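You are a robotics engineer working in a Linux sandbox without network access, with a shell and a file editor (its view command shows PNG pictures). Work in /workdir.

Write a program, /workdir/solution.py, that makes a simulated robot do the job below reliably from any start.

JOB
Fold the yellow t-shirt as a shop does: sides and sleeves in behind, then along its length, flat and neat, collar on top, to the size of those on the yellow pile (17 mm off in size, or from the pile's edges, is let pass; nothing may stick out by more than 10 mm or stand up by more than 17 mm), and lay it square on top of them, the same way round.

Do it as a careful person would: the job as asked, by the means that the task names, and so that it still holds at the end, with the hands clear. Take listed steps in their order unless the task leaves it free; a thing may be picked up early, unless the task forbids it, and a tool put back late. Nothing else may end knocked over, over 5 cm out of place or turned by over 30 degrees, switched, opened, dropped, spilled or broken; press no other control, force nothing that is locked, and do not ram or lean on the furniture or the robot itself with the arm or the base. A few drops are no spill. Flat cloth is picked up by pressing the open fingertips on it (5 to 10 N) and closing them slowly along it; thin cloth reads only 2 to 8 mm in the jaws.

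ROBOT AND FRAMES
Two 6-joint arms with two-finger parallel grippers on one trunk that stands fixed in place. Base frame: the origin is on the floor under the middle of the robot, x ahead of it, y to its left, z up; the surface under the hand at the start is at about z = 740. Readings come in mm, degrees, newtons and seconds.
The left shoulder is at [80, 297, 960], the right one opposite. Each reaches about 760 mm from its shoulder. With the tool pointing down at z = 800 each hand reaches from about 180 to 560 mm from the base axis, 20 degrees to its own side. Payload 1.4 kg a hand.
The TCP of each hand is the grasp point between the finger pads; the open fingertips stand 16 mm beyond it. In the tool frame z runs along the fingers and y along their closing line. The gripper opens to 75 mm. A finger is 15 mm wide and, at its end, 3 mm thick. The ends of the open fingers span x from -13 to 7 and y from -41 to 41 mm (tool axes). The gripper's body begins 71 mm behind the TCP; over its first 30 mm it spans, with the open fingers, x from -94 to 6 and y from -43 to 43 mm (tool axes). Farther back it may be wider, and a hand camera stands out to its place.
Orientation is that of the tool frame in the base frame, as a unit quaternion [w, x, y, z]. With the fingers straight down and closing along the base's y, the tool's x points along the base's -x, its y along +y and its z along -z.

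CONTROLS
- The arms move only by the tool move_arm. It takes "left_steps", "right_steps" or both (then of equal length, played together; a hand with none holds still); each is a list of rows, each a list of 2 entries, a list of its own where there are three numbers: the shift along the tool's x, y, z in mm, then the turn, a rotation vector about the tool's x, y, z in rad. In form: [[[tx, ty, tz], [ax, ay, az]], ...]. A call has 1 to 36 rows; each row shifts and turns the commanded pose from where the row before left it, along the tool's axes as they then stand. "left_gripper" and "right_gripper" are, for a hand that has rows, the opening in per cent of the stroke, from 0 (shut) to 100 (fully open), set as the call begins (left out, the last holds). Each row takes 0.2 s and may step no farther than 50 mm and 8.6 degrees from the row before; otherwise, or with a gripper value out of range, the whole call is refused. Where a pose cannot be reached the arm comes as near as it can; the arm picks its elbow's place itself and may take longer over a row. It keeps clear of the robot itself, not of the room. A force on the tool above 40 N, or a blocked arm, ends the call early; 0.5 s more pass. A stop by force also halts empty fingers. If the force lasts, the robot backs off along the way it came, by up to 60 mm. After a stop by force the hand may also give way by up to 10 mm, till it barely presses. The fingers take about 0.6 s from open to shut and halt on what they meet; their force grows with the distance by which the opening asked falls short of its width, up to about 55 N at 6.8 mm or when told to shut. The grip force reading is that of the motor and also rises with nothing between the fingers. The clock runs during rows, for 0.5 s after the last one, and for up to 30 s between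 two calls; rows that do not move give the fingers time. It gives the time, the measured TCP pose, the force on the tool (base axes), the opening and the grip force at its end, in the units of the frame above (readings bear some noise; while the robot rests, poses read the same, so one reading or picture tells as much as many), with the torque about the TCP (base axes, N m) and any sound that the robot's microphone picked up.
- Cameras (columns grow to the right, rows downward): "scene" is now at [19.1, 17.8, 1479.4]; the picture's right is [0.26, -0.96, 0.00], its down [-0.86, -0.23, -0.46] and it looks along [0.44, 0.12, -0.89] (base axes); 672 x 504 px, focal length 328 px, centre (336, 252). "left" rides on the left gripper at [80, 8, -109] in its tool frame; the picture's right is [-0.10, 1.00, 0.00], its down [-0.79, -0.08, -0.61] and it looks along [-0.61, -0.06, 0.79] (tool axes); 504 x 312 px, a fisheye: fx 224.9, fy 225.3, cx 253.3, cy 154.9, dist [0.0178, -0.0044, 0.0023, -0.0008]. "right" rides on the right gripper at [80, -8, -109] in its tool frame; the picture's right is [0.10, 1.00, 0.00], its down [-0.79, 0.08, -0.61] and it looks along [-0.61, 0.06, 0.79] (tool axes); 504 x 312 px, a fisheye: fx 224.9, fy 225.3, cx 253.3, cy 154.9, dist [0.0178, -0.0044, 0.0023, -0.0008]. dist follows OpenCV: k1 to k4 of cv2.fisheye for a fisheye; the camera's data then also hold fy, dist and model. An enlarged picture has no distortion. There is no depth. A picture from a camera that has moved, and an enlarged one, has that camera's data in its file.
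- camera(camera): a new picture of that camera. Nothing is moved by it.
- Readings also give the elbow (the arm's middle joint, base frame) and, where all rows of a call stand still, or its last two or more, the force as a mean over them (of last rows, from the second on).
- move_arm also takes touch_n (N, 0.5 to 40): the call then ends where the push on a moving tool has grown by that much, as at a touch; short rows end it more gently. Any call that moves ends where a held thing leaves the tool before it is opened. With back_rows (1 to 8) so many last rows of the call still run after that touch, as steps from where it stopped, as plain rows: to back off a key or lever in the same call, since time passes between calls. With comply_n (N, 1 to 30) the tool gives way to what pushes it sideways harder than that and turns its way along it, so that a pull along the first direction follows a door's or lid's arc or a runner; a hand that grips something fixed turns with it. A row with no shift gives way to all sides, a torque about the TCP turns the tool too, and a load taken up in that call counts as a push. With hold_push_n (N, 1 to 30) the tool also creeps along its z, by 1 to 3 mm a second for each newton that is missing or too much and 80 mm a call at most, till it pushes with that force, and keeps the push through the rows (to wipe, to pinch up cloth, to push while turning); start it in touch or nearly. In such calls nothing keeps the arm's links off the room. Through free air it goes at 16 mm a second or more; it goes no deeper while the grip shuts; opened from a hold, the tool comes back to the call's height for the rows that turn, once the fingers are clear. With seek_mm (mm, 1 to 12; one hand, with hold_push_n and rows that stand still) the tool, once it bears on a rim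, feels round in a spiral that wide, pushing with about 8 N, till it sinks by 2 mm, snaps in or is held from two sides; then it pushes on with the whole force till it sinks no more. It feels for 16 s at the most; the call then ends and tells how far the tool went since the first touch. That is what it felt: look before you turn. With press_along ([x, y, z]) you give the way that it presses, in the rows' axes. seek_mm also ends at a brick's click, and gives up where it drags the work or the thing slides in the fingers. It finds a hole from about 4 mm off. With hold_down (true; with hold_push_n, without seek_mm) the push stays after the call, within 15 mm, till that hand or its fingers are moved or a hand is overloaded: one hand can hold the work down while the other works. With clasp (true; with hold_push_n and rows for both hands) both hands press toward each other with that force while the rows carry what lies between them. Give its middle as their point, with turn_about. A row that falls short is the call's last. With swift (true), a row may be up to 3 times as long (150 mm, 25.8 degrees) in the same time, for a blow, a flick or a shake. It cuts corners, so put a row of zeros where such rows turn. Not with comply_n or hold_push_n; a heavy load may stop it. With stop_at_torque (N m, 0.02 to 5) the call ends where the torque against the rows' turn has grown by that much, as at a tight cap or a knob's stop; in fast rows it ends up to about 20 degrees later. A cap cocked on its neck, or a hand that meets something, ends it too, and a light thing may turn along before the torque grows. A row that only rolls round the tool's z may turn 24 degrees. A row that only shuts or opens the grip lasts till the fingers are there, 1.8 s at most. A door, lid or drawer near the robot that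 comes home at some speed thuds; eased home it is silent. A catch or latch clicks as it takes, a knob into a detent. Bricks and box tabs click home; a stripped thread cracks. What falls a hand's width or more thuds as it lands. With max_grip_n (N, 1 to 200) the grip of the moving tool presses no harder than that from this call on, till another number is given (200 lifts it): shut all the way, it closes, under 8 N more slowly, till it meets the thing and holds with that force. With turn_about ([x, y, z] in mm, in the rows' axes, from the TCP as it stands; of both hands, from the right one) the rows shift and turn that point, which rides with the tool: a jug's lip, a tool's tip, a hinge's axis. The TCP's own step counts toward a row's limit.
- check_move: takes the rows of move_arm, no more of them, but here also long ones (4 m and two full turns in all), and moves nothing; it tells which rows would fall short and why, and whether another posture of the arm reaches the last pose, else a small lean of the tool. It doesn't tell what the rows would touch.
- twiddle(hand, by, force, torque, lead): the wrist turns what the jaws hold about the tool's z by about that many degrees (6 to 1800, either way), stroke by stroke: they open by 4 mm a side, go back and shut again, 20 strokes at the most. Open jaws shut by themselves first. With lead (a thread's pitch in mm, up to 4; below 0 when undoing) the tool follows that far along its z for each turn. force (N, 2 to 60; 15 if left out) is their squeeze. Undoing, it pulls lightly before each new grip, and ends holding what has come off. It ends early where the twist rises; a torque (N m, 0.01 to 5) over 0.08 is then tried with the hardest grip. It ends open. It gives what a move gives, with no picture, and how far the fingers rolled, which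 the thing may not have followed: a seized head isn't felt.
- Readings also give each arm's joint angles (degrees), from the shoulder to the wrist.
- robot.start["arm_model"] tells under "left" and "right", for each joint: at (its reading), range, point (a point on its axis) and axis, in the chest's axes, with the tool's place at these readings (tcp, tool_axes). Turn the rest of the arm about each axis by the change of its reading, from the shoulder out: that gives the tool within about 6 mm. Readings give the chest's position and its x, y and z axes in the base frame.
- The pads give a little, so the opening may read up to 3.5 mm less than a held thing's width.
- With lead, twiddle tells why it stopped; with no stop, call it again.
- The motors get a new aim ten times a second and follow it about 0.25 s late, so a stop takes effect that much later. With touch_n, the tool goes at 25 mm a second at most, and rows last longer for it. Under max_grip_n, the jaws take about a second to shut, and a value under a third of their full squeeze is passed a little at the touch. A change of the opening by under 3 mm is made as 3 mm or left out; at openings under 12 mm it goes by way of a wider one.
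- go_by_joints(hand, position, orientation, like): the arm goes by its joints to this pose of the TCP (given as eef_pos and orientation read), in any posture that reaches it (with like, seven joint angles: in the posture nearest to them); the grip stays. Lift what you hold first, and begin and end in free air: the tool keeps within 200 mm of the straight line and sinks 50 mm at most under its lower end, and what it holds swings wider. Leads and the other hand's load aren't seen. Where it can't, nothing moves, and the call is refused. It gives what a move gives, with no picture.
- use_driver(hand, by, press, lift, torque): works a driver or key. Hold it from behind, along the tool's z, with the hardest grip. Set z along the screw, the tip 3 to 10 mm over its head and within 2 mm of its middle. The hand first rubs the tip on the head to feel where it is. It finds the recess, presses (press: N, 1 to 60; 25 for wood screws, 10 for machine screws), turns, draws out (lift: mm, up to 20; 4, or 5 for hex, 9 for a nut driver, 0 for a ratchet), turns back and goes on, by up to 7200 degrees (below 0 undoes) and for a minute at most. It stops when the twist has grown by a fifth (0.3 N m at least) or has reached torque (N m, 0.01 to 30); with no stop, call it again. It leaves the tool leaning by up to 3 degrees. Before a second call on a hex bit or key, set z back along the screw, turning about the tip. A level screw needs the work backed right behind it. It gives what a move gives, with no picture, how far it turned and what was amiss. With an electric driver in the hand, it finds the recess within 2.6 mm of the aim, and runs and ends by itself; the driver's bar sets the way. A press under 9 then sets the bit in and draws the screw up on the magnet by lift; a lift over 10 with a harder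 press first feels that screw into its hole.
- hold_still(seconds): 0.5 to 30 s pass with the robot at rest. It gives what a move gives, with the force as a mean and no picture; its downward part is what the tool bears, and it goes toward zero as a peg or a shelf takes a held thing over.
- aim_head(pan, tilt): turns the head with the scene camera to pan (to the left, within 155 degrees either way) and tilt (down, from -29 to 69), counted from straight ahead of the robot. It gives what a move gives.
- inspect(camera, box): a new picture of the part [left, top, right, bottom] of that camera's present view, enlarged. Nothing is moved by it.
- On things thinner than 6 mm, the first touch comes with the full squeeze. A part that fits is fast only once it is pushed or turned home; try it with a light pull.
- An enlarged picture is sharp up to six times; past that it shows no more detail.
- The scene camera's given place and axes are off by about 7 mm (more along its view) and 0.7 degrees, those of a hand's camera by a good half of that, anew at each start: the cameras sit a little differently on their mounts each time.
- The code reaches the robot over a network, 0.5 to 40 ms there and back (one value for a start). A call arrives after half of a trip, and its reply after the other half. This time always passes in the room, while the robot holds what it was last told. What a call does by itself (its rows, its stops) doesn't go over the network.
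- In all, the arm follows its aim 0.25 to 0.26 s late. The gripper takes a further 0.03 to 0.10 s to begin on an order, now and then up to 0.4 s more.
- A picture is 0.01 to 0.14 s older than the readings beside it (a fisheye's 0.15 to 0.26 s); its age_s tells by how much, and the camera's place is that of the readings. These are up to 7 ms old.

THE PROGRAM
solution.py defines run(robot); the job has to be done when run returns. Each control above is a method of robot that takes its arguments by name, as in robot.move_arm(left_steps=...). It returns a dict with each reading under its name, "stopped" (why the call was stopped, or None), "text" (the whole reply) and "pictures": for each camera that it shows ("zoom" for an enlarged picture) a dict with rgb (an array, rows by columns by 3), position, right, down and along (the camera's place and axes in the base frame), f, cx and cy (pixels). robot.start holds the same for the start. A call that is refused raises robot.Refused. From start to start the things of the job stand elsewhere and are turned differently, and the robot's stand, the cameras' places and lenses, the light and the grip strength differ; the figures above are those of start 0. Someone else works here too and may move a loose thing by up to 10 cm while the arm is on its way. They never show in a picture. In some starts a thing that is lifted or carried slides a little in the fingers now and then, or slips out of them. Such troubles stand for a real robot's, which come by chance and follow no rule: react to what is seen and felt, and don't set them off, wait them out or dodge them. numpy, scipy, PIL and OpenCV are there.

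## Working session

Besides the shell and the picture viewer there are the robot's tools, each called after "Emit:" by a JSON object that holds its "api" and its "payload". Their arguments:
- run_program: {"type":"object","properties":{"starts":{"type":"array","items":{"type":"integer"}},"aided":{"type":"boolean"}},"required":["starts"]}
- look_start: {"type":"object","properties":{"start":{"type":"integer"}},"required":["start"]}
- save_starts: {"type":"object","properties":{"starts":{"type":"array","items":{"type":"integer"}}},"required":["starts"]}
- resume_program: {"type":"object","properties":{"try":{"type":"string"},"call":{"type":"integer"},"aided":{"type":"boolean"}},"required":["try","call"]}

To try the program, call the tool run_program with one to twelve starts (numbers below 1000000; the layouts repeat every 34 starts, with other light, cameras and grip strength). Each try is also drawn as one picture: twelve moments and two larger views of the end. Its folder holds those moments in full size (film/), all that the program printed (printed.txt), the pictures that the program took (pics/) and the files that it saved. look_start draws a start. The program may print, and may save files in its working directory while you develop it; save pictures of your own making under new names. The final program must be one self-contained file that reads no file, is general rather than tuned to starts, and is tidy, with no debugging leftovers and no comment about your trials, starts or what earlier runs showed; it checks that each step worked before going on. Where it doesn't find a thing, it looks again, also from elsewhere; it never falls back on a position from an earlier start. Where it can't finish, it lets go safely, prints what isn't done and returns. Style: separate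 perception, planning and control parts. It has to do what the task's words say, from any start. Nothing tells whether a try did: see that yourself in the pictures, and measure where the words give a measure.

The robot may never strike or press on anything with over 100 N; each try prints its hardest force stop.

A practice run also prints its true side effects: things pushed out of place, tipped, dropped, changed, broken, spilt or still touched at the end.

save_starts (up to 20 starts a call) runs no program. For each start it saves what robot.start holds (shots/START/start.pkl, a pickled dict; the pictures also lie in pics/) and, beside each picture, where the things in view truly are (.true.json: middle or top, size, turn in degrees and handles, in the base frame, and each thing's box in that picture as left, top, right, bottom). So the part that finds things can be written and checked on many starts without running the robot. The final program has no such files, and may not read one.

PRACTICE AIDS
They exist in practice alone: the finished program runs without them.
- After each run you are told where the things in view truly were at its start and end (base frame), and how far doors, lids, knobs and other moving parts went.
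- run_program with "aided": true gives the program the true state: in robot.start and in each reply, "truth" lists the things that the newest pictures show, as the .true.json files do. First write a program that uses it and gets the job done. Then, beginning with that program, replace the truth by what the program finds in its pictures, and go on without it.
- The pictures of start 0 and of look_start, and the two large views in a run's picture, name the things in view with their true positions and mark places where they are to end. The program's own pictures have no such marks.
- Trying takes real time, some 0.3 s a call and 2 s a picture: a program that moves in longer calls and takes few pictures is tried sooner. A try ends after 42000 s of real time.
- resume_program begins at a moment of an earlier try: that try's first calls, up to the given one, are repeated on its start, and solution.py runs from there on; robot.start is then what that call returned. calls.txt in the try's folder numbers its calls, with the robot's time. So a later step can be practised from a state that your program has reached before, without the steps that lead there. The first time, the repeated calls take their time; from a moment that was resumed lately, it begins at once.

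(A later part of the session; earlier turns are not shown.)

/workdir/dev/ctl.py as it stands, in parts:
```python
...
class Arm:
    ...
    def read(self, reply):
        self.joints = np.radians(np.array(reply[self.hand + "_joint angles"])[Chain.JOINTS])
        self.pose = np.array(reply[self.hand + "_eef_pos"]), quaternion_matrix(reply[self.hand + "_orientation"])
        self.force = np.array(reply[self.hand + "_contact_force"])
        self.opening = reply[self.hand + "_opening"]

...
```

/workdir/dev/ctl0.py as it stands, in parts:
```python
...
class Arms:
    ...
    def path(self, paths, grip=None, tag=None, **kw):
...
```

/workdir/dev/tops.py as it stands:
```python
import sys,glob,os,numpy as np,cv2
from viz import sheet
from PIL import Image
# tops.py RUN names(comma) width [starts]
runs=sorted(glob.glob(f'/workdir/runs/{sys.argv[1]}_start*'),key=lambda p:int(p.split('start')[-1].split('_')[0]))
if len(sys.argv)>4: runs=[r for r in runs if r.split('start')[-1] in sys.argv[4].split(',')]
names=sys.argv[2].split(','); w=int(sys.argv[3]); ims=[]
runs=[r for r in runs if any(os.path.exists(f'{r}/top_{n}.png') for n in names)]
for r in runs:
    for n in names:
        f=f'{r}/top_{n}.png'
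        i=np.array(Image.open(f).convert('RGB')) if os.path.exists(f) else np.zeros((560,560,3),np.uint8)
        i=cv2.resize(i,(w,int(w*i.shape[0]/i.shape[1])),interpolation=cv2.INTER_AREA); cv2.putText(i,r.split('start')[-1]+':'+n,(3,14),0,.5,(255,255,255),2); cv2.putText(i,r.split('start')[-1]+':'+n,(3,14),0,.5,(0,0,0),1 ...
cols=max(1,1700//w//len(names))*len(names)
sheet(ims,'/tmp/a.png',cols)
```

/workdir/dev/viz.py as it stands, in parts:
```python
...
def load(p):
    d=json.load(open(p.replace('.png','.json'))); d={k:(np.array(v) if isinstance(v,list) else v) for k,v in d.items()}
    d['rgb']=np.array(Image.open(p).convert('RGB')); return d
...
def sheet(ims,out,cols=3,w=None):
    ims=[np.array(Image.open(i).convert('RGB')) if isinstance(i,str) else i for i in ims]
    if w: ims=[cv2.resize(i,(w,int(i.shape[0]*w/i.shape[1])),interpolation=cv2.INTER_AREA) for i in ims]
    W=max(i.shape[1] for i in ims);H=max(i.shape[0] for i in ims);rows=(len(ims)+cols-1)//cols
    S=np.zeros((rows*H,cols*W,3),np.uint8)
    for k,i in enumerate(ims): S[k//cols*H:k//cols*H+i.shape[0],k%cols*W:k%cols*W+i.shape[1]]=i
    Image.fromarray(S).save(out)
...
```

```bash
cd /workdir/runs; for d in 021_*; do echo "$d $(stat -c %y $d/log.txt | cut -c12-19) $(grep -o '^\[[a-z 0-9]*\] t=[0-9.]* real=[0-9]*' $d/log.txt | tail -2 | tr '\n' ' ') $(ls $d | tr '\n' ' ' | cut -c1-80)"; done; for d in 023_*; do echo "$d $(stat -c %y $d/log.txt | cut -c12-19) $(stat -c %y $d/printed.txt 2>/dev/null| cut -c12-19) $(stat -c %y $d | cut -c12-19)"; done
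```

```text
021_start0 17:37:51 [laid] t=199.5 real=4328 [end] t=213.0 real=4613  calls.txt film film.png log.txt pics printed.txt solution.py top_0.png top_1.png
021_start113 16:28:30 [press 12] t=19.3 real=223  log.txt pics printed.txt solution.py top_0.png 
021_start150 16:28:03 [press 2] t=15.2 real=160  log.txt pics printed.txt solution.py top_0.png 
021_start187 16:25:31 [press 2] t=15.1 real=100  log.txt pics printed.txt solution.py top_0.png 
021_start225 16:27:16 [press 2] t=16.8 real=150  calls.txt film film.png log.txt pics printed.txt solution.py top_0.png 
021_start261 16:25:36 [press 2] t=17.1 real=123  log.txt pics printed.txt solution.py top_0.png 
021_start299 16:26:05 [press 7] t=17.7 real=160  log.txt pics printed.txt solution.py top_0.png 
021_start336 17:18:18 [press 17] t=199.0 real=3427 [end] t=203.7 real=3440  calls.txt film film.png log.txt pics printed.txt solution.py top_0.png top_1.png
021_start372 16:28:28 [press 7] t=19.1 real=175  log.txt pics printed.txt solution.py top_0.png 
021_start376 17:19:38 [press 17] t=198.9 real=3477 [end] t=203.4 real=3489  calls.txt film film.png log.txt pics printed.txt solution.py top_0.png top_1.png
021_start39 16:24:49 [press 2] t=17.8 real=122  log.txt pics printed.txt solution.py top_0.png 
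021_start76 17:35:00 [laid] t=206.6 real=4246 [end] t=217.6 real=4409  calls.txt film film.png log.txt pics printed.txt solution.py top_0.png top_1.png
023_start122 21:43:24 20:15:46 21:43:52
023_start14 21:49:48 20:15:47 21:50:14
023_start146 20:44:55 20:44:55 20:47:28
023_start189 21:43:29 20:15:08 21:43:54
023_start227 21:34:13 20:15:46 21:34:40
023_start256 21:43:30 20:15:10 21:43:56
023_start288 21:16:02 21:26:02 21:29:23
023_start313 21:16:28 20:15:09 21:10:50
023_start357 21:18:35 21:28:35 21:33:19
023_start374 21:39:25 20:15:43 21:39:57
023_start40 21:10:33 21:20:32 21:24:13
023_start73 21:05:19 20:15:08 21:05:19
```

```bash
cd /workdir/dev; python tops.py 023 3,5 280 14,73,227,288,357,313; for s in 14 227 288 357; do grep -A1 "^5:" ../runs/023_start$s/log.txt | tail -1 | cut -c1-200; done; for s in 14 227; do sed -n '/^PILE/,$p' ../runs/023_start$s/log.txt | cut -c1-220; done
```

```text
  TRUTH top 785 own [[455, 70, 749], [471, 43, 749], [461, 29, 748], [409, 63, 758]] neck [504, 55, 742] corners [[271, 79, 753], [341, -107, 751], [536, -37, 751], [439, 138, 765]]
  TRUTH top 779 own [[460, 107, 751], [481, 36, 754], [455, 70, 753], [407, 104, 753]] neck [504, 70, 742] corners [[275, 81, 751], [359, -107, 761], [543, -24, 753], [452, 152, 771]]
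  TRUTH top 781 own [[469, 70, 752], [481, 1, 749], [401, 56, 765], [359, 75, 749]] neck [487, 40, 747] corners [[268, 60, 747], [330, -122, 764], [516, -39, 769], [443, 119, 768]]
  TRUTH top 780 own [[449, 135, 749], [480, 45, 748], [421, 108, 768], [430, 74, 747]] neck [509, 87, 742] corners [[267, 91, 747], [349, -89, 747], [545, 10, 754], [443, 178, 775]]
PILE [ 264.4 -348.2] 2.8 share 1.00
  right sees: change [ 2.3 -0.4 -0.3] [-0.4 -0.7  0.6] share 0.67 n 313 surprise 4
[press 12] t=149.5 real=4879 gap=387
    r tip=[426.9 -54.6 743.4] e=[-1.5 -0.2  8.1] h/l/t=20/7/14 F=[ 0.6  0.3 10.5] o=54.0
[shut] t=151.7 real=5027 gap=382
    r tip=[426.6 -45.2 741. ] e=[ 4.6 -3.7  1.3] h/l/t=19/8/13 F=[-2.9 -3.8 10.3] o=7.3
  got [113.5 -74.5] edge -99.0 at 112
[over] t=156.7 real=5279 gap=504
    r tip=[ 270.4 -331.8  822.8] e=[ 1.7  1.1 -2.2] h/l/t=3/14/25 F=[-1.   3.1 -0.3] o=7.0
  TRUTH top 858 own [[357, -249, 785], [361, -279, 795], [345, -285, 802], [312, -240, 779]] neck [387, -293, 782] corners [[191, -191, 753], [212, -370, 801], [362, -375, 808], [368, -191, 764]]
  SLAB [275, -351, 771] 3 tilt 0
  SLAB [286, -346, 750] 0 tilt 0
  PRINT a [25.6 75.7] 8.6 score 0.77 grip in it [ 81.  -56.2]
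[near] t=158.7 real=5369 gap=533
    r tip=[ 273.7 -409.4  804.5] e=[ 1.5 -3.5 -3.5] h/l/t=3/14/39 F=[-1.6  2.7  0.3] o=7.0
  TRUTH top 835 own [[364, -320, 790], [367, -348, 791], [351, -358, 792], [319, -308, 799]] neck [394, -360, 773] corners [[209, -435, 791], [364, -449, 786], [377, -253, 796], [200, -245, 800]]
  SLAB [275, -367, 771] 0 tilt 0
  SLAB [286, -346, 750] 0 tilt 0
  PRINT b [30.9 -8. ] -6.6 score 0.80 grip in it [ 90.2 -56.1]
[laid] t=160.2 real=5426 gap=533
    r tip=[ 248.7 -402.3  799.1] e=[-0.1  2.8 -0.9] h/l/t=10/15/40 F=[2.3 0.5 1.1] o=7.0
  TRUTH top 829 own [[356, -326, 790], [351, -352, 791], [334, -360, 789], [313, -310, 798]] neck [386, -368, 783] corners [[198, -436, 794], [350, -453, 791], [377, -264, 779], [197, -240, 780]]
  SLAB [275, -367, 771] 0 tilt 0
  SLAB [286, -346, 750] 0 tilt 0
  PRINT c [11.6 -5.6] -11.4 score 0.83 grip in it [ 88.6 -52.6]
[laid] t=161.5 real=5500 gap=532
    r tip=[ 247.5 -400.9  800.1] e=[0.5 0.8 0.1] h/l/t=20/14/40 F=[-1.9  1.7  0.5] o=7.0
  TRUTH top 832 own [[353, -328, 790], [346, -352, 791], [329, -359, 790], [311, -311, 799]] neck [381, -369, 783] corners [[197, -437, 793], [344, -450, 794], [376, -265, 781], [195, -242, 784]]
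  SLAB [275, -367, 771] 0 tilt 0
  SLAB [286, -346, 750] 0 tilt 0
  PRINT d [ 7.7 -7.5] -10.8 score 0.75 grip in it [ 90.2 -48.7]
  TRUTH top 827 own [[354, -327, 790], [347, -352, 791], [330, -359, 790], [311, -311, 798]] neck [381, -369, 783] corners [[194, -436, 792], [347, -457, 788], [375, -263, 781], [195, -241, 775]]
  SLAB [275, -367, 771] 0 tilt 0
  SLAB [286, -346, 750] 0 tilt 0
  PRINT end [ 9.9 -5.3] -11.8 score 0.89
[end] t=168.5 real=5640 gap=472
    l tip=[149.8 542.1 999.7] e=[-0.2  2.1 -0.3] h/l/t=70/11/0 F=[1.1 2.  0.1] o=67.8
    r tip=[  91.7 -541.1 1001. ] e=[ 1.7 -1.1  1. ] h/l/t=-81/11/0 F=[ 0.2  0.4 -2.2] o=30.0
PILE [ 348.1 -322.9] 1.2 share 1.00
  right sees: change [ 0.8  0.5 -1. ] [-0.2 -0.3  0.1] share 0.36 n 164 surprise 1
[press 2] t=132.2 real=3319 gap=388
    r tip=[433.2 -45.4 747.4] e=[-3.8 -1.   2.1] h/l/t=22/7/14 F=[0.9 0.4 8.6] o=53.7
[shut] t=134.3 real=3535 gap=381
    r tip=[432.8 -36.7 744.2] e=[ 5.1 -4.2  0.5] h/l/t=21/8/13 F=[-2.9 -3.5  9.6] o=7.0
  got [111.2 -72.1] edge -96.0 at 112
[over] t=138.9 real=4036 gap=515
    r tip=[ 352.9 -309.1  823.7] e=[-0.3 -1.4 -1.3] h/l/t=2/14/25 F=[-2.5  1.6 -0.2] o=6.1
  TRUTH top 860 own [[442, -202, 755], [431, -266, 798], [416, -218, 781], [392, -187, 754]] neck [467, -252, 779] corners [[258, -167, 752], [301, -353, 797], [450, -349, 811], [452, -157, 765]]
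  SLAB [363, -329, 771] 2 tilt 0
  SLAB [373, -324, 750] -1 tilt 0
  PRINT a [12.1 75.4] 6.3 score 0.90 grip in it [ 92.  -60.6]
[near] t=140.7 real=4251 gap=528
    r tip=[ 357.7 -378.1  805.2] e=[ 3.1 -0.3 -2.8] h/l/t=3/15/27 F=[-2.4  3.3  0.1] o=6.1
  TRUTH top 841 own [[444, -241, 782], [437, -324, 796], [419, -273, 797], [391, -231, 774]] neck [471, -301, 783] corners [[261, -214, 777], [302, -413, 793], [462, -406, 790], [450, -204, 788]]
  SLAB [364, -346, 771] 2 tilt 0
  SLAB [373, -329, 750] -1 tilt 0
  PRINT b [16.2 13.6] 0.4 score 0.95 grip in it [ 97.5 -69. ]
[laid] t=142.1 real=4396 gap=529
    r tip=[ 336.4 -388.9  799.7] e=[-4.8  3.1 -0.3] h/l/t=2/14/28 F=[1.  1.1 1.1] o=6.1
  TRUTH top 835 own [[440, -261, 792], [424, -342, 795], [410, -291, 797], [390, -245, 785]] neck [462, -321, 783] corners [[262, -216, 778], [282, -422, 791], [448, -424, 791], [450, -227, 805]]
  SLAB [364, -350, 771] 2 tilt 0
  SLAB [373, -330, 750] -1 tilt 0
  PRINT c [ 2.9 -1. ] -7.0 score 0.96 grip in it [ 97.8 -66.2]
[laid] t=143.3 real=4512 gap=529
    r tip=[ 341.2 -390.9  799.6] e=[-0.2 -1.7 -0.4] h/l/t=8/14/28 F=[-1.7  2.2  0. ] o=6.1
  TRUTH top 835 own [[439, -263, 793], [425, -344, 795], [409, -294, 798], [388, -248, 788]] neck [462, -323, 783] corners [[258, -224, 786], [285, -429, 793], [451, -425, 791], [446, -227, 799]]
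  SLAB [364, -350, 771] 2 tilt 0
  SLAB [373, -330, 750] -1 tilt 0
  PRINT d [ 3.9 -5.2] -4.3 score 0.95 grip in it [ 98.3 -63.4]
  TRUTH top 829 own [[440, -262, 792], [426, -344, 795], [410, -292, 797], [388, -247, 787]] neck [462, -322, 783] corners [[258, -222, 779], [283, -429, 792], [452, -425, 789], [448, -225, 802]]
  SLAB [364, -350, 771] 2 tilt 0
  SLAB [373, -330, 750] -1 tilt 0
  PRINT end [1.8 2.5] -3.8 score 0.98
[end] t=149.8 real=4707 gap=477
    l tip=[148.6 542.7 998.7] e=[-1.4  2.7 -1.3] h/l/t=70/11/0 F=[1.2 2.2 1. ] o=67.7
    r tip=[  89.1 -534.9  998.4] e=[-0.9  5.1 -1.6] h/l/t=-82/9/-0 F=[ 1.  -2.5  1.4] o=30.3
```

View /tmp/a.png

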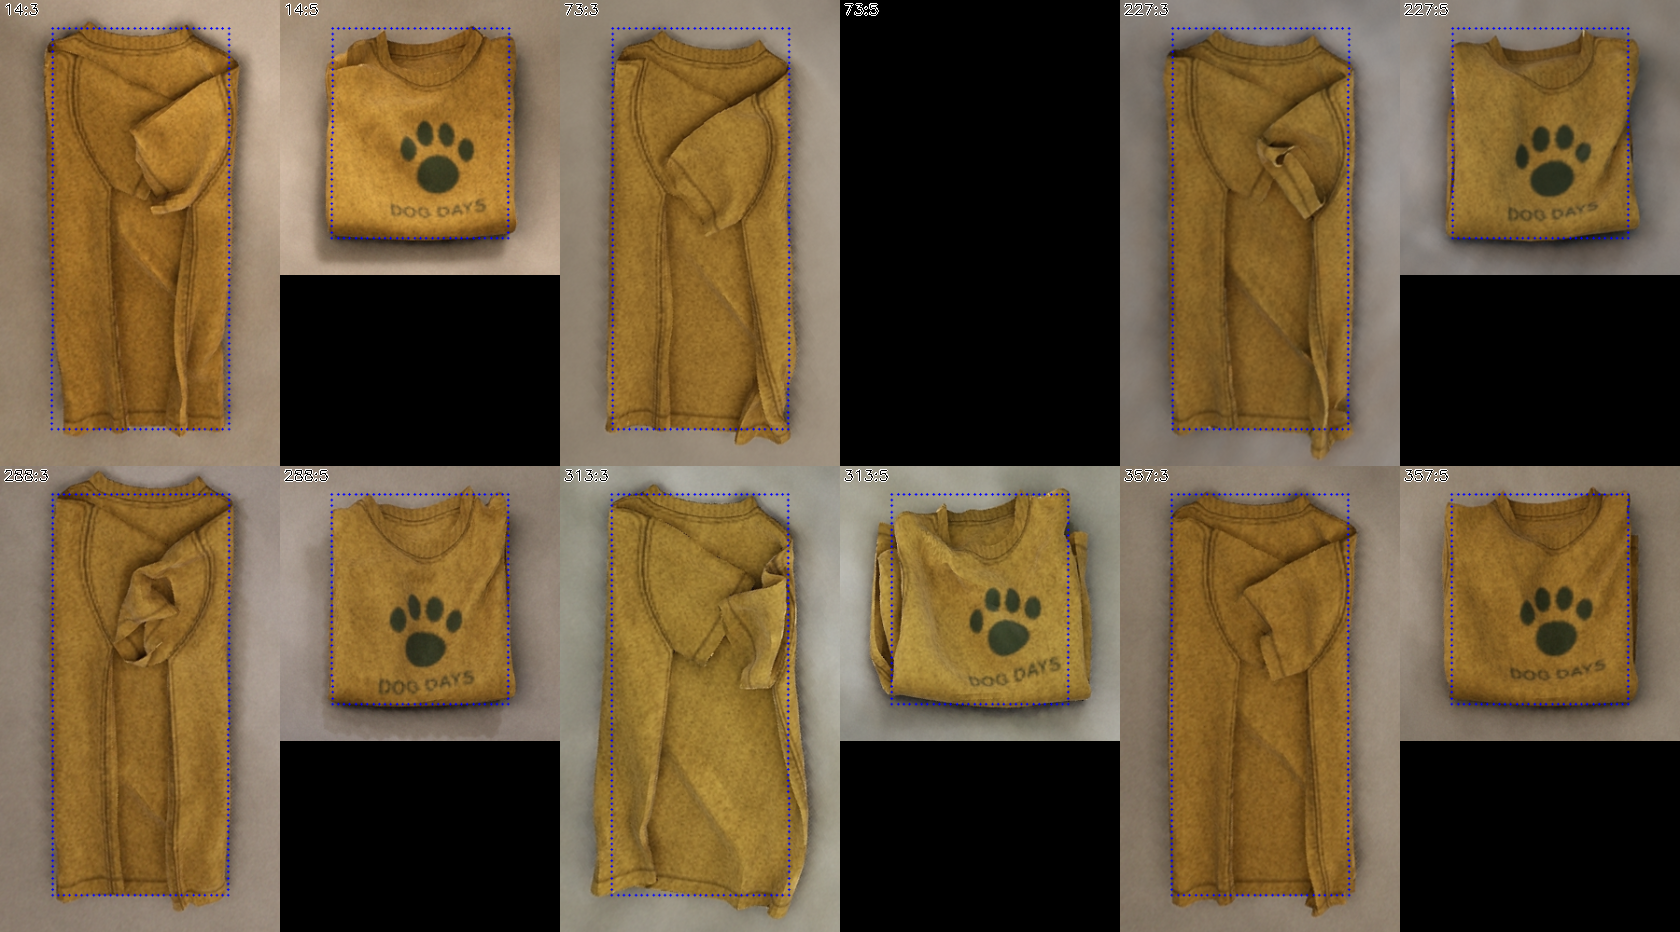

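```bash
cd /workdir/dev; cat > t35.py <<'EOF'
import glob,re,json,numpy as np
rows=[]
for d in sorted(glob.glob('/workdir/runs/0[12][0-9]_start*')):
    n=int(d.split('/')[-1][:3]); s=int(d.split('start')[-1].split('_')[0])
    if n not in (18,21,22,23): continue
    try: L=open(d+'/log.txt').read()
    except: continue
    m=re.search(r'^1: shift \[\s*(\S+)\s+(\S+?)\s*\] (\S+) share (\S+)',L,re.M)
    if not m: continue
    t=json.load(open(f'/workdir/shots/{s%34}/pics/000_scene.true.json'))['things'][0]; o=np.array(t['own_corners'])[:,:2]
    hem=o[:2].mean(0); u=o[2:].mean(0)-hem; a=np.degrees(np.arctan2(u[1],u[0])); c=hem+216*u/np.linalg.norm(u)
    hold=re.search(r'hold right (\(.*?\)) heading (\S+)',L); hl=re.search(r'hold left (\(.*?\)) heading (\S+)',L)
    P=re.findall(r'\[laid\].*\n.*tip=\[\s*(\S+)\s+(\S+)\s+(\S+?)\s*\].*F=\[(.*?)\].*\n.*tip=\[\s*(\S+)\s+(\S+)\s+(\S+?)\s*\].*F=\[(.*?)\]',L)[0]
    m2=re.search(r'^2: .* share (\S+)',L,re.M)
    rows.append((float(m[4]),n,s,round(a),round(490-c[0]),round(165-c[1]),hold[1],hold[2][:5],hl[2][:5],P[2],P[6],m[1],m2 and m2[1]))
for r in sorted(rows): print(*r)
EOF
python t35.py; python - <<'EOF'
import sys; sys.path.insert(0,'/workdir/dev')
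from PIL import Image
import glob,numpy as np
from viz import sheet
ims=[]
for s in (288,357,227,14):
    fs=sorted(glob.glob(f'/workdir/runs/023_start{s}/film/*')); print([f.split('/')[-1] for f in fs][-3:],Image.open(fs[-1]).size)
    ims+= [np.array(Image.open(f).convert('RGB').resize((800,600))) for f in fs[-2:]]
sheet(ims[:4],'/tmp/a.png',2)
EOF
```

```text
0.62 22 39 18 52 221 (362, -165) 40.0 60.0 765.7 750.1 21.3 0.98
0.63 18 251 27 32 14 (280, -185) 60.0 80.0 765.6 754.6 -1.7 0.92
0.66 23 146 -3 61 89 (362, -165) 40.0 80.0 757.2 750.9 22.5 0.96
0.68 18 209 18 52 221 (362, -165) 40.0 60.0 764.2 757.7 27.3 1.00
0.68 22 261 5 57 140 (362, -165) 40.0 80.0 752.9 751.5 18.3 0.91
0.69 23 227 5 57 140 (362, -165) 40.0 60.00 756. 751.6 10.8 1.00
0.7 23 73 18 52 221 (362, -165) 60.00 60.00 748.9 750.9 11.7 0.99
0.72 23 122 14 -17 128 (362, -165) 40.0 0.0 747.7 754.1 41.1 0.72
0.75 18 390 21 10 200 (362, -165) 40.0 60.0 750.9 751. 6.5 0.98
0.77 18 196 0 80 122 (362, -165) 40.0 80.0 748.7 749.2 21.7 1.00
0.78 21 336 5 -5 35 (362, -165) 40.0 -20.0 751.2 749.3 14.4 0.98
0.79 18 351 22 24 138 (362, -165) 40.0 60.00 758.7 752. 27.4 0.98
0.79 23 313 4 71 173 (362, -165) 40.0 59.99 776.9 751.9 21.8 0.88
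0.81 22 372 21 0 109 (362, -165) 40.0 60.00 750.8 748.1 16.4 1.00
0.83 22 336 5 -5 35 (362, -165) 40.0 -20.0 750.2 750.6 9.7 0.98
0.85 22 0 -5 18 3 (362, -165) 40.0 -20.0 748.2 751. 10.3 0.98
0.86 18 308 13 -25 62 (325, -205) 40.0 0.0 748.8 749. 14.3 0.98
0.88 22 113 22 24 138 (362, -165) 40.0 60.0 755.7 748.6 1.6 1.00
0.89 18 43 19 24 103 (362, -165) 40.0 80.0 752. 751.3 -0.4 0.98
0.89 22 225 -2 28 181 (362, -165) 40.0 80.0 755.3 751.1 11.4 0.98
0.9 18 157 -2 28 181 (362, -165) 40.0 80.0 750.5 751.6 21.3 1.00
0.9 23 40 8 41 152 (362, -165) 40.0 60.00 751. 749.4 27.3 0.92
0.91 18 91 5 57 140 (362, -165) 40.0 80.0 756.6 753. 18.8 0.98
0.93 18 302 5 -5 35 (362, -165) 40.0 -20.0 754.5 750.8 9. 0.98
0.93 23 288 21 10 200 (362, -165) 40.0 60.0 751.4 750.4 -4.9 0.98
0.95 21 76 2 -11 69 (362, -165) 40.0 -20.0 750.6 749.8 2.2 0.99
0.96 22 76 2 -11 69 (362, -165) 40.0 -20.0 754.3 750.5 12.4 0.98
0.96 22 376 13 -25 62 (325, -205) 40.0 0.0 751.5 753.7 29.4 0.97
0.97 21 376 13 -25 62 (325, -205) 40.0 0.0 752.3 752.9 25.8 0.98
0.97 22 299 6 -36 251 (362, -165) 40.0 -20.0 758.6 751.4 24.7 0.99
0.98 21 0 -5 18 3 (362, -165) 40.0 -20.0 750.2 750.6 15. 0.98
0.98 22 150 -12 22 152 (362, -165) 20.0 -19.9 751.4 751.2 24.9 0.99
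0.98 23 14 -12 22 152 (362, -165) 20.0 -20.0 753.6 750.3 22.1 1.00
0.99 22 187 -16 35 239 (362, -165) 20.0 -40.0 765.6 752.2 31.6 0.98
0.99 23 256 -15 2 78 (362, -165) 20.0 -40.0 766. 752.4 16.2 0.88
0.99 23 357 -16 35 239 (362, -165) 20.0 -40.0 746.4 751.3 22.9 1.00
1.0 18 0 -5 18 3 (362, -165) 40.0 -20.0 749.6 752.2 27.1 0.97
1.0 18 120 -15 2 78 (362, -165) 20.0 -40.0 776.4 752.7 30.3 1.00
1.0 23 189 -6 13 191 (362, -165) 40.0 -20.0 761.3 750.5 31.7 0.89
1.0 23 374 -5 18 3 (362, -165) 40.0 -20.0 750.2 751.1 19.3 0.67
['09_116s.png', '10_132s.png', '11_144s.png'] (640, 400)
['09_117s.png', '10_133s.png', '11_146s.png'] (640, 400)
['09_123s.png', '10_139s.png', '11_150s.png'] (640, 400)
['09_139s.png', '10_157s.png', '11_169s.png'] (640, 400)
```

View /tmp/a.png

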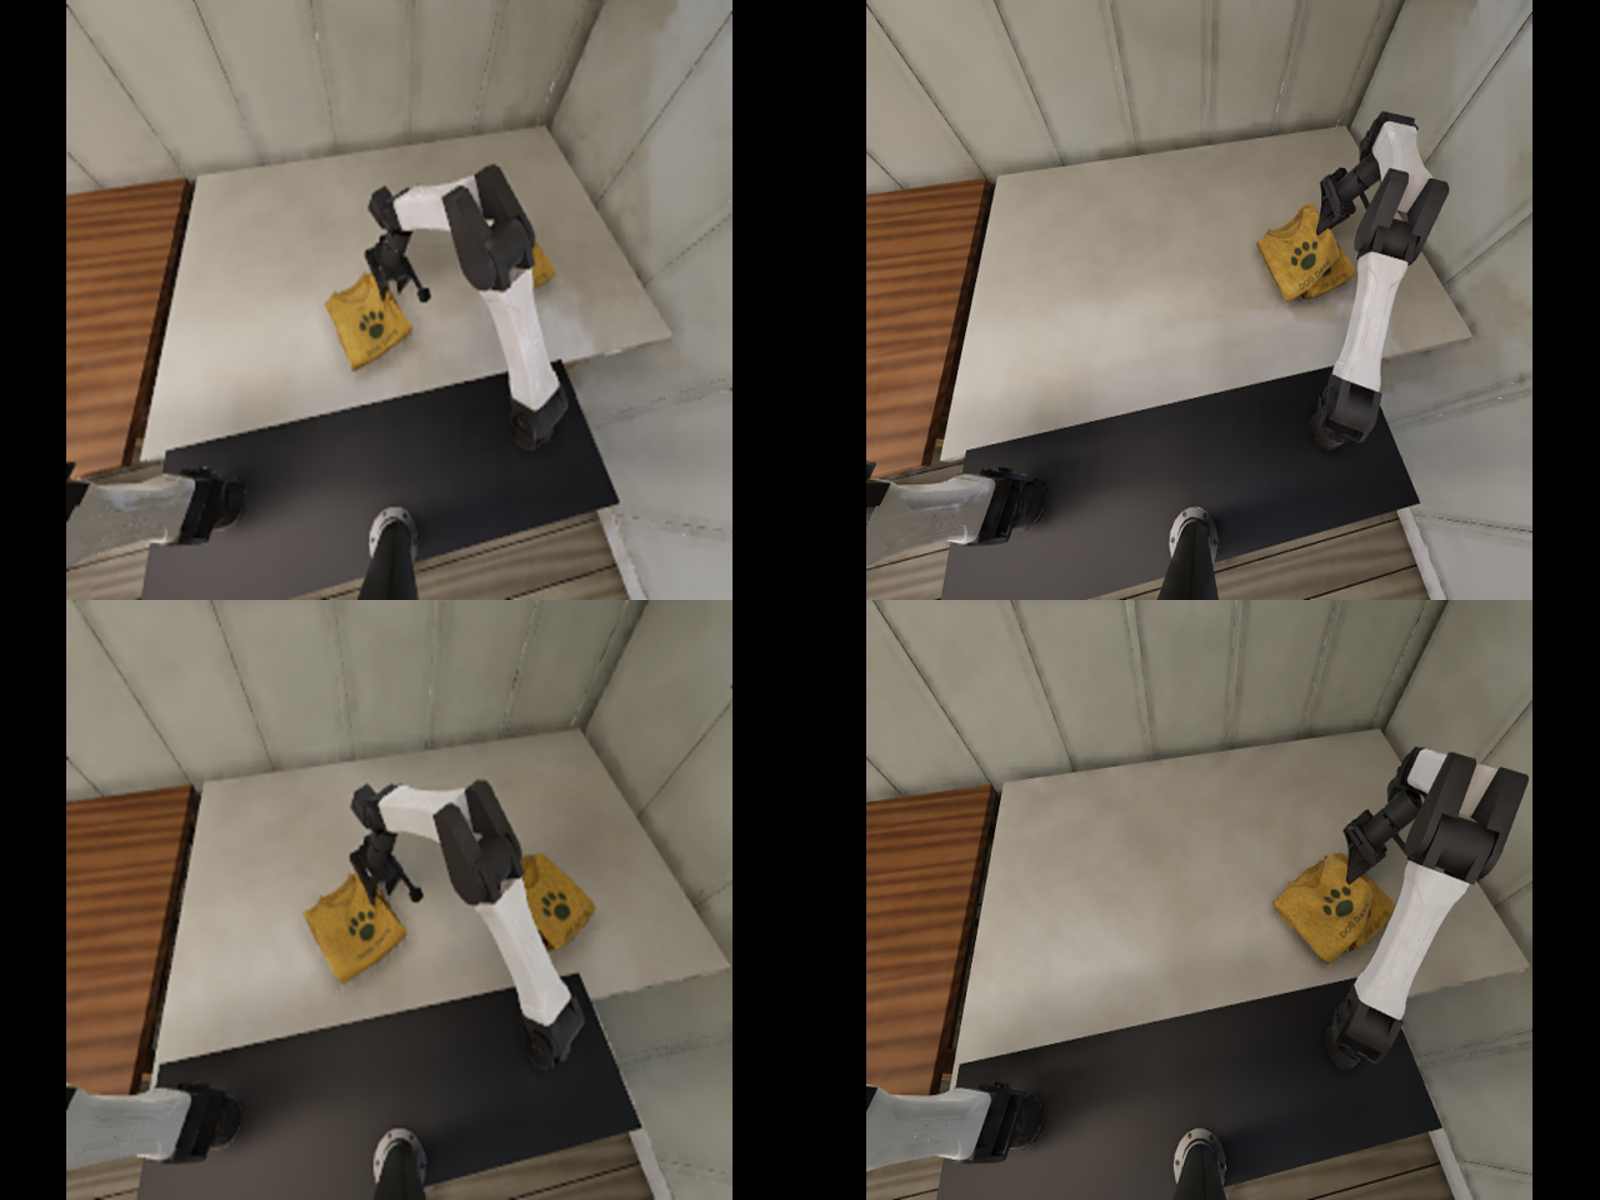

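```bash
cd /workdir/dev; ls -la; cat mk.sh; wc -l head* per.py per2.py per3.py kin.py ctl.py dbg.py job8.py p16.py
```

```text
total 1452
drwxr-xr-x 2 agent agent   4096 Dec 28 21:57 .
drwxr-xr-x 8 agent agent   4096 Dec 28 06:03 ..
-rw-r--r-- 1 agent agent   2309 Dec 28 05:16 base.py
-rw-r--r-- 1 agent agent 957351 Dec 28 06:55 coll.pkl
-rw-r--r-- 1 agent agent  15473 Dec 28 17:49 ctl.py
-rw-r--r-- 1 agent agent   3960 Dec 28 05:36 ctl0.py
-rw-r--r-- 1 agent agent  14362 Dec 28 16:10 ctl1.py
-rw-r--r-- 1 agent agent   1497 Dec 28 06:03 dbg.py
-rw-r--r-- 1 agent agent   3080 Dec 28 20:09 fake.py
-rw-r--r-- 1 agent agent   1528 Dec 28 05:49 fit1.py
-rw-r--r-- 1 agent agent   1279 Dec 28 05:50 fit2.py
-rw-r--r-- 1 agent agent   1256 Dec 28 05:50 fit3.py
-rw-r--r-- 1 agent agent    572 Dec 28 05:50 fit4.py
-rw-r--r-- 1 agent agent   1381 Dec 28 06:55 fit5.py
-rw-r--r-- 1 agent agent   1825 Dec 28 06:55 fit6.py
-rw-r--r-- 1 agent agent   1464 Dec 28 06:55 fit7.py
-rw-r--r-- 1 agent agent   1123 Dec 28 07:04 fit8.py
-rw-r--r-- 1 agent agent   1276 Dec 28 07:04 fit9.py
-rw-r--r-- 1 agent agent    248 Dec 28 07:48 head.py
-rw-r--r-- 1 agent agent   7731 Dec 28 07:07 job0.py
-rw-r--r-- 1 agent agent  11730 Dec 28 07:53 job1.py
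-rw-r--r-- 1 agent agent  16595 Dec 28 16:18 job2.py
-rw-r--r-- 1 agent agent   6353 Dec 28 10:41 job3.py
-rw-r--r-- 1 agent agent   6700 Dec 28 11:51 job4.py
-rw-r--r-- 1 agent agent   6316 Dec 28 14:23 job5.py
-rw-r--r-- 1 agent agent  10037 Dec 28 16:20 job6.py
-rw-r--r-- 1 agent agent  10812 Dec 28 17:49 job7.py
-rw-r--r-- 1 agent agent  15190 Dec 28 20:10 job8.py
-rw-r--r-- 1 agent agent   9979 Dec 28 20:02 kin.py
-rw-r--r-- 1 agent agent   6844 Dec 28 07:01 kin0.py
-rw-r--r-- 1 agent agent   9518 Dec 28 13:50 kin1.py
-rw-r--r-- 1 agent agent   9851 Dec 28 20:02 kin2.py
-rwxr-xr-x 1 agent agent    127 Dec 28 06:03 mk.sh
-rw-r--r-- 1 agent agent   3599 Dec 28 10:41 p10.py
-rw-r--r-- 1 agent agent   4530 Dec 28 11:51 p11.py
-rw-r--r-- 1 agent agent   3844 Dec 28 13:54 p12.py
-rw-r--r-- 1 agent agent   1195 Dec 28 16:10 p13.py
-rw-r--r-- 1 agent agent   4568 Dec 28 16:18 p14.py
-rw-r--r-- 1 agent agent   4410 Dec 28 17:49 p15.py
-rw-r--r-- 1 agent agent   3235 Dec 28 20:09 p16.py
-rw-r--r-- 1 agent agent    900 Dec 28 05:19 p2.py
-rw-r--r-- 1 agent agent   1137 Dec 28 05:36 p3.py
-rw-r--r-- 1 agent agent   1365 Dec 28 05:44 p4.py
-rw-r--r-- 1 agent agent   9198 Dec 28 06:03 p5.py
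-rw-r--r-- 1 agent agent   2858 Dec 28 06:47 p6.py
-rw-r--r-- 1 agent agent   1963 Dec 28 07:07 p7.py
-rw-r--r-- 1 agent agent   2473 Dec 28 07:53 p8.py
-rw-r--r-- 1 agent agent   2985 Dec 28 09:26 p9.py
-rw-r--r-- 1 agent agent   1028 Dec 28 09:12 p9a.py
-rw-r--r-- 1 agent agent  16890 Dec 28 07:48 per.py
-rw-r--r-- 1 agent agent   3066 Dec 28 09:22 per2.py
-rw-r--r-- 1 agent agent   3819 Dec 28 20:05 per3.py
-rw-r--r-- 1 agent agent   1302 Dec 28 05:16 probe1.py
-rw-r--r-- 1 agent agent    653 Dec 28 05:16 reach.py
-rw-r--r-- 1 agent agent   1320 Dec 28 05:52 t1.py
-rw-r--r-- 1 agent agent    819 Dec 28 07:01 t10.py
-rw-r--r-- 1 agent agent   1028 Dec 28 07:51 t11.py
-rw-r--r-- 1 agent agent   1329 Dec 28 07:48 t12.py
-rw-r--r-- 1 agent agent    948 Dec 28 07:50 t13.py
-rw-r--r-- 1 agent agent   1304 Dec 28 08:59 t14.py
-rw-r--r-- 1 agent agent    785 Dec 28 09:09 t15.py
-rw-r--r-- 1 agent agent   1328 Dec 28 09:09 t16.py
-rw-r--r-- 1 agent agent   1111 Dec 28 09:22 t17.py
-rw-r--r-- 1 agent agent   1053 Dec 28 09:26 t18.py
-rw-r--r-- 1 agent agent    895 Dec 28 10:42 t19.py
-rw-r--r-- 1 agent agent   1264 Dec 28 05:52 t2.py
-rw-r--r-- 1 agent agent   1529 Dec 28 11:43 t20.py
-rw-r--r-- 1 agent agent   1345 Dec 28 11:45 t21.py
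-rw-r--r-- 1 agent agent   1336 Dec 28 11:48 t22.py
-rw-r--r-- 1 agent agent   1403 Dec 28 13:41 t23.py
-rw-r--r-- 1 agent agent    771 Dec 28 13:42 t24.py
-rw-r--r-- 1 agent agent    853 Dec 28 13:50 t25.py
-rw-r--r-- 1 agent agent    673 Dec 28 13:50 t26.py
-rw-r--r-- 1 agent agent    590 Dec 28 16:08 t27.py
-rw-r--r-- 1 agent agent   1655 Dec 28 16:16 t28.py
-rw-r--r-- 1 agent agent   1019 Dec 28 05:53 t3.py
-rw-r--r-- 1 agent agent   1217 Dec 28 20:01 t30.py
-rw-r--r-- 1 agent agent   1228 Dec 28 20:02 t31.py
-rw-r--r-- 1 agent agent    983 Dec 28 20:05 t32.py
-rw-r--r-- 1 agent agent    514 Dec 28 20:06 t33.py
-rw-r--r-- 1 agent agent   1169 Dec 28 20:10 t34.py
-rw-r--r-- 1 agent agent   1085 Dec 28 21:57 t35.py
-rw-r--r-- 1 agent agent   1389 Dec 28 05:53 t4.py
-rw-r--r-- 1 agent agent    679 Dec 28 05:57 t5.py
-rw-r--r-- 1 agent agent    622 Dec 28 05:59 t6.py
-rw-r--r-- 1 agent agent   1168 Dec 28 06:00 t7.py
-rw-r--r-- 1 agent agent    361 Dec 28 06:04 t8.py
-rw-r--r-- 1 agent agent    883 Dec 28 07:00 t9.py
-rw-r--r-- 1 agent agent    946 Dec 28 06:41 tops.py
-rw-r--r-- 1 agent agent   3129 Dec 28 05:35 viz.py
-rw-r--r-- 1 agent agent    650 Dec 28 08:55 zs.py
#!/bin/sh
cd /workdir/dev; cat head.py per.py kin.py ctl.py dbg.py "$@" > ../solution.py; python3 -m py_compile ../solution.py
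    9 head.py
  358 per.py
   57 per2.py
   71 per3.py
  194 kin.py
  298 ctl.py
   24 dbg.py
  224 job8.py
   49 p16.py
 1284 total
```

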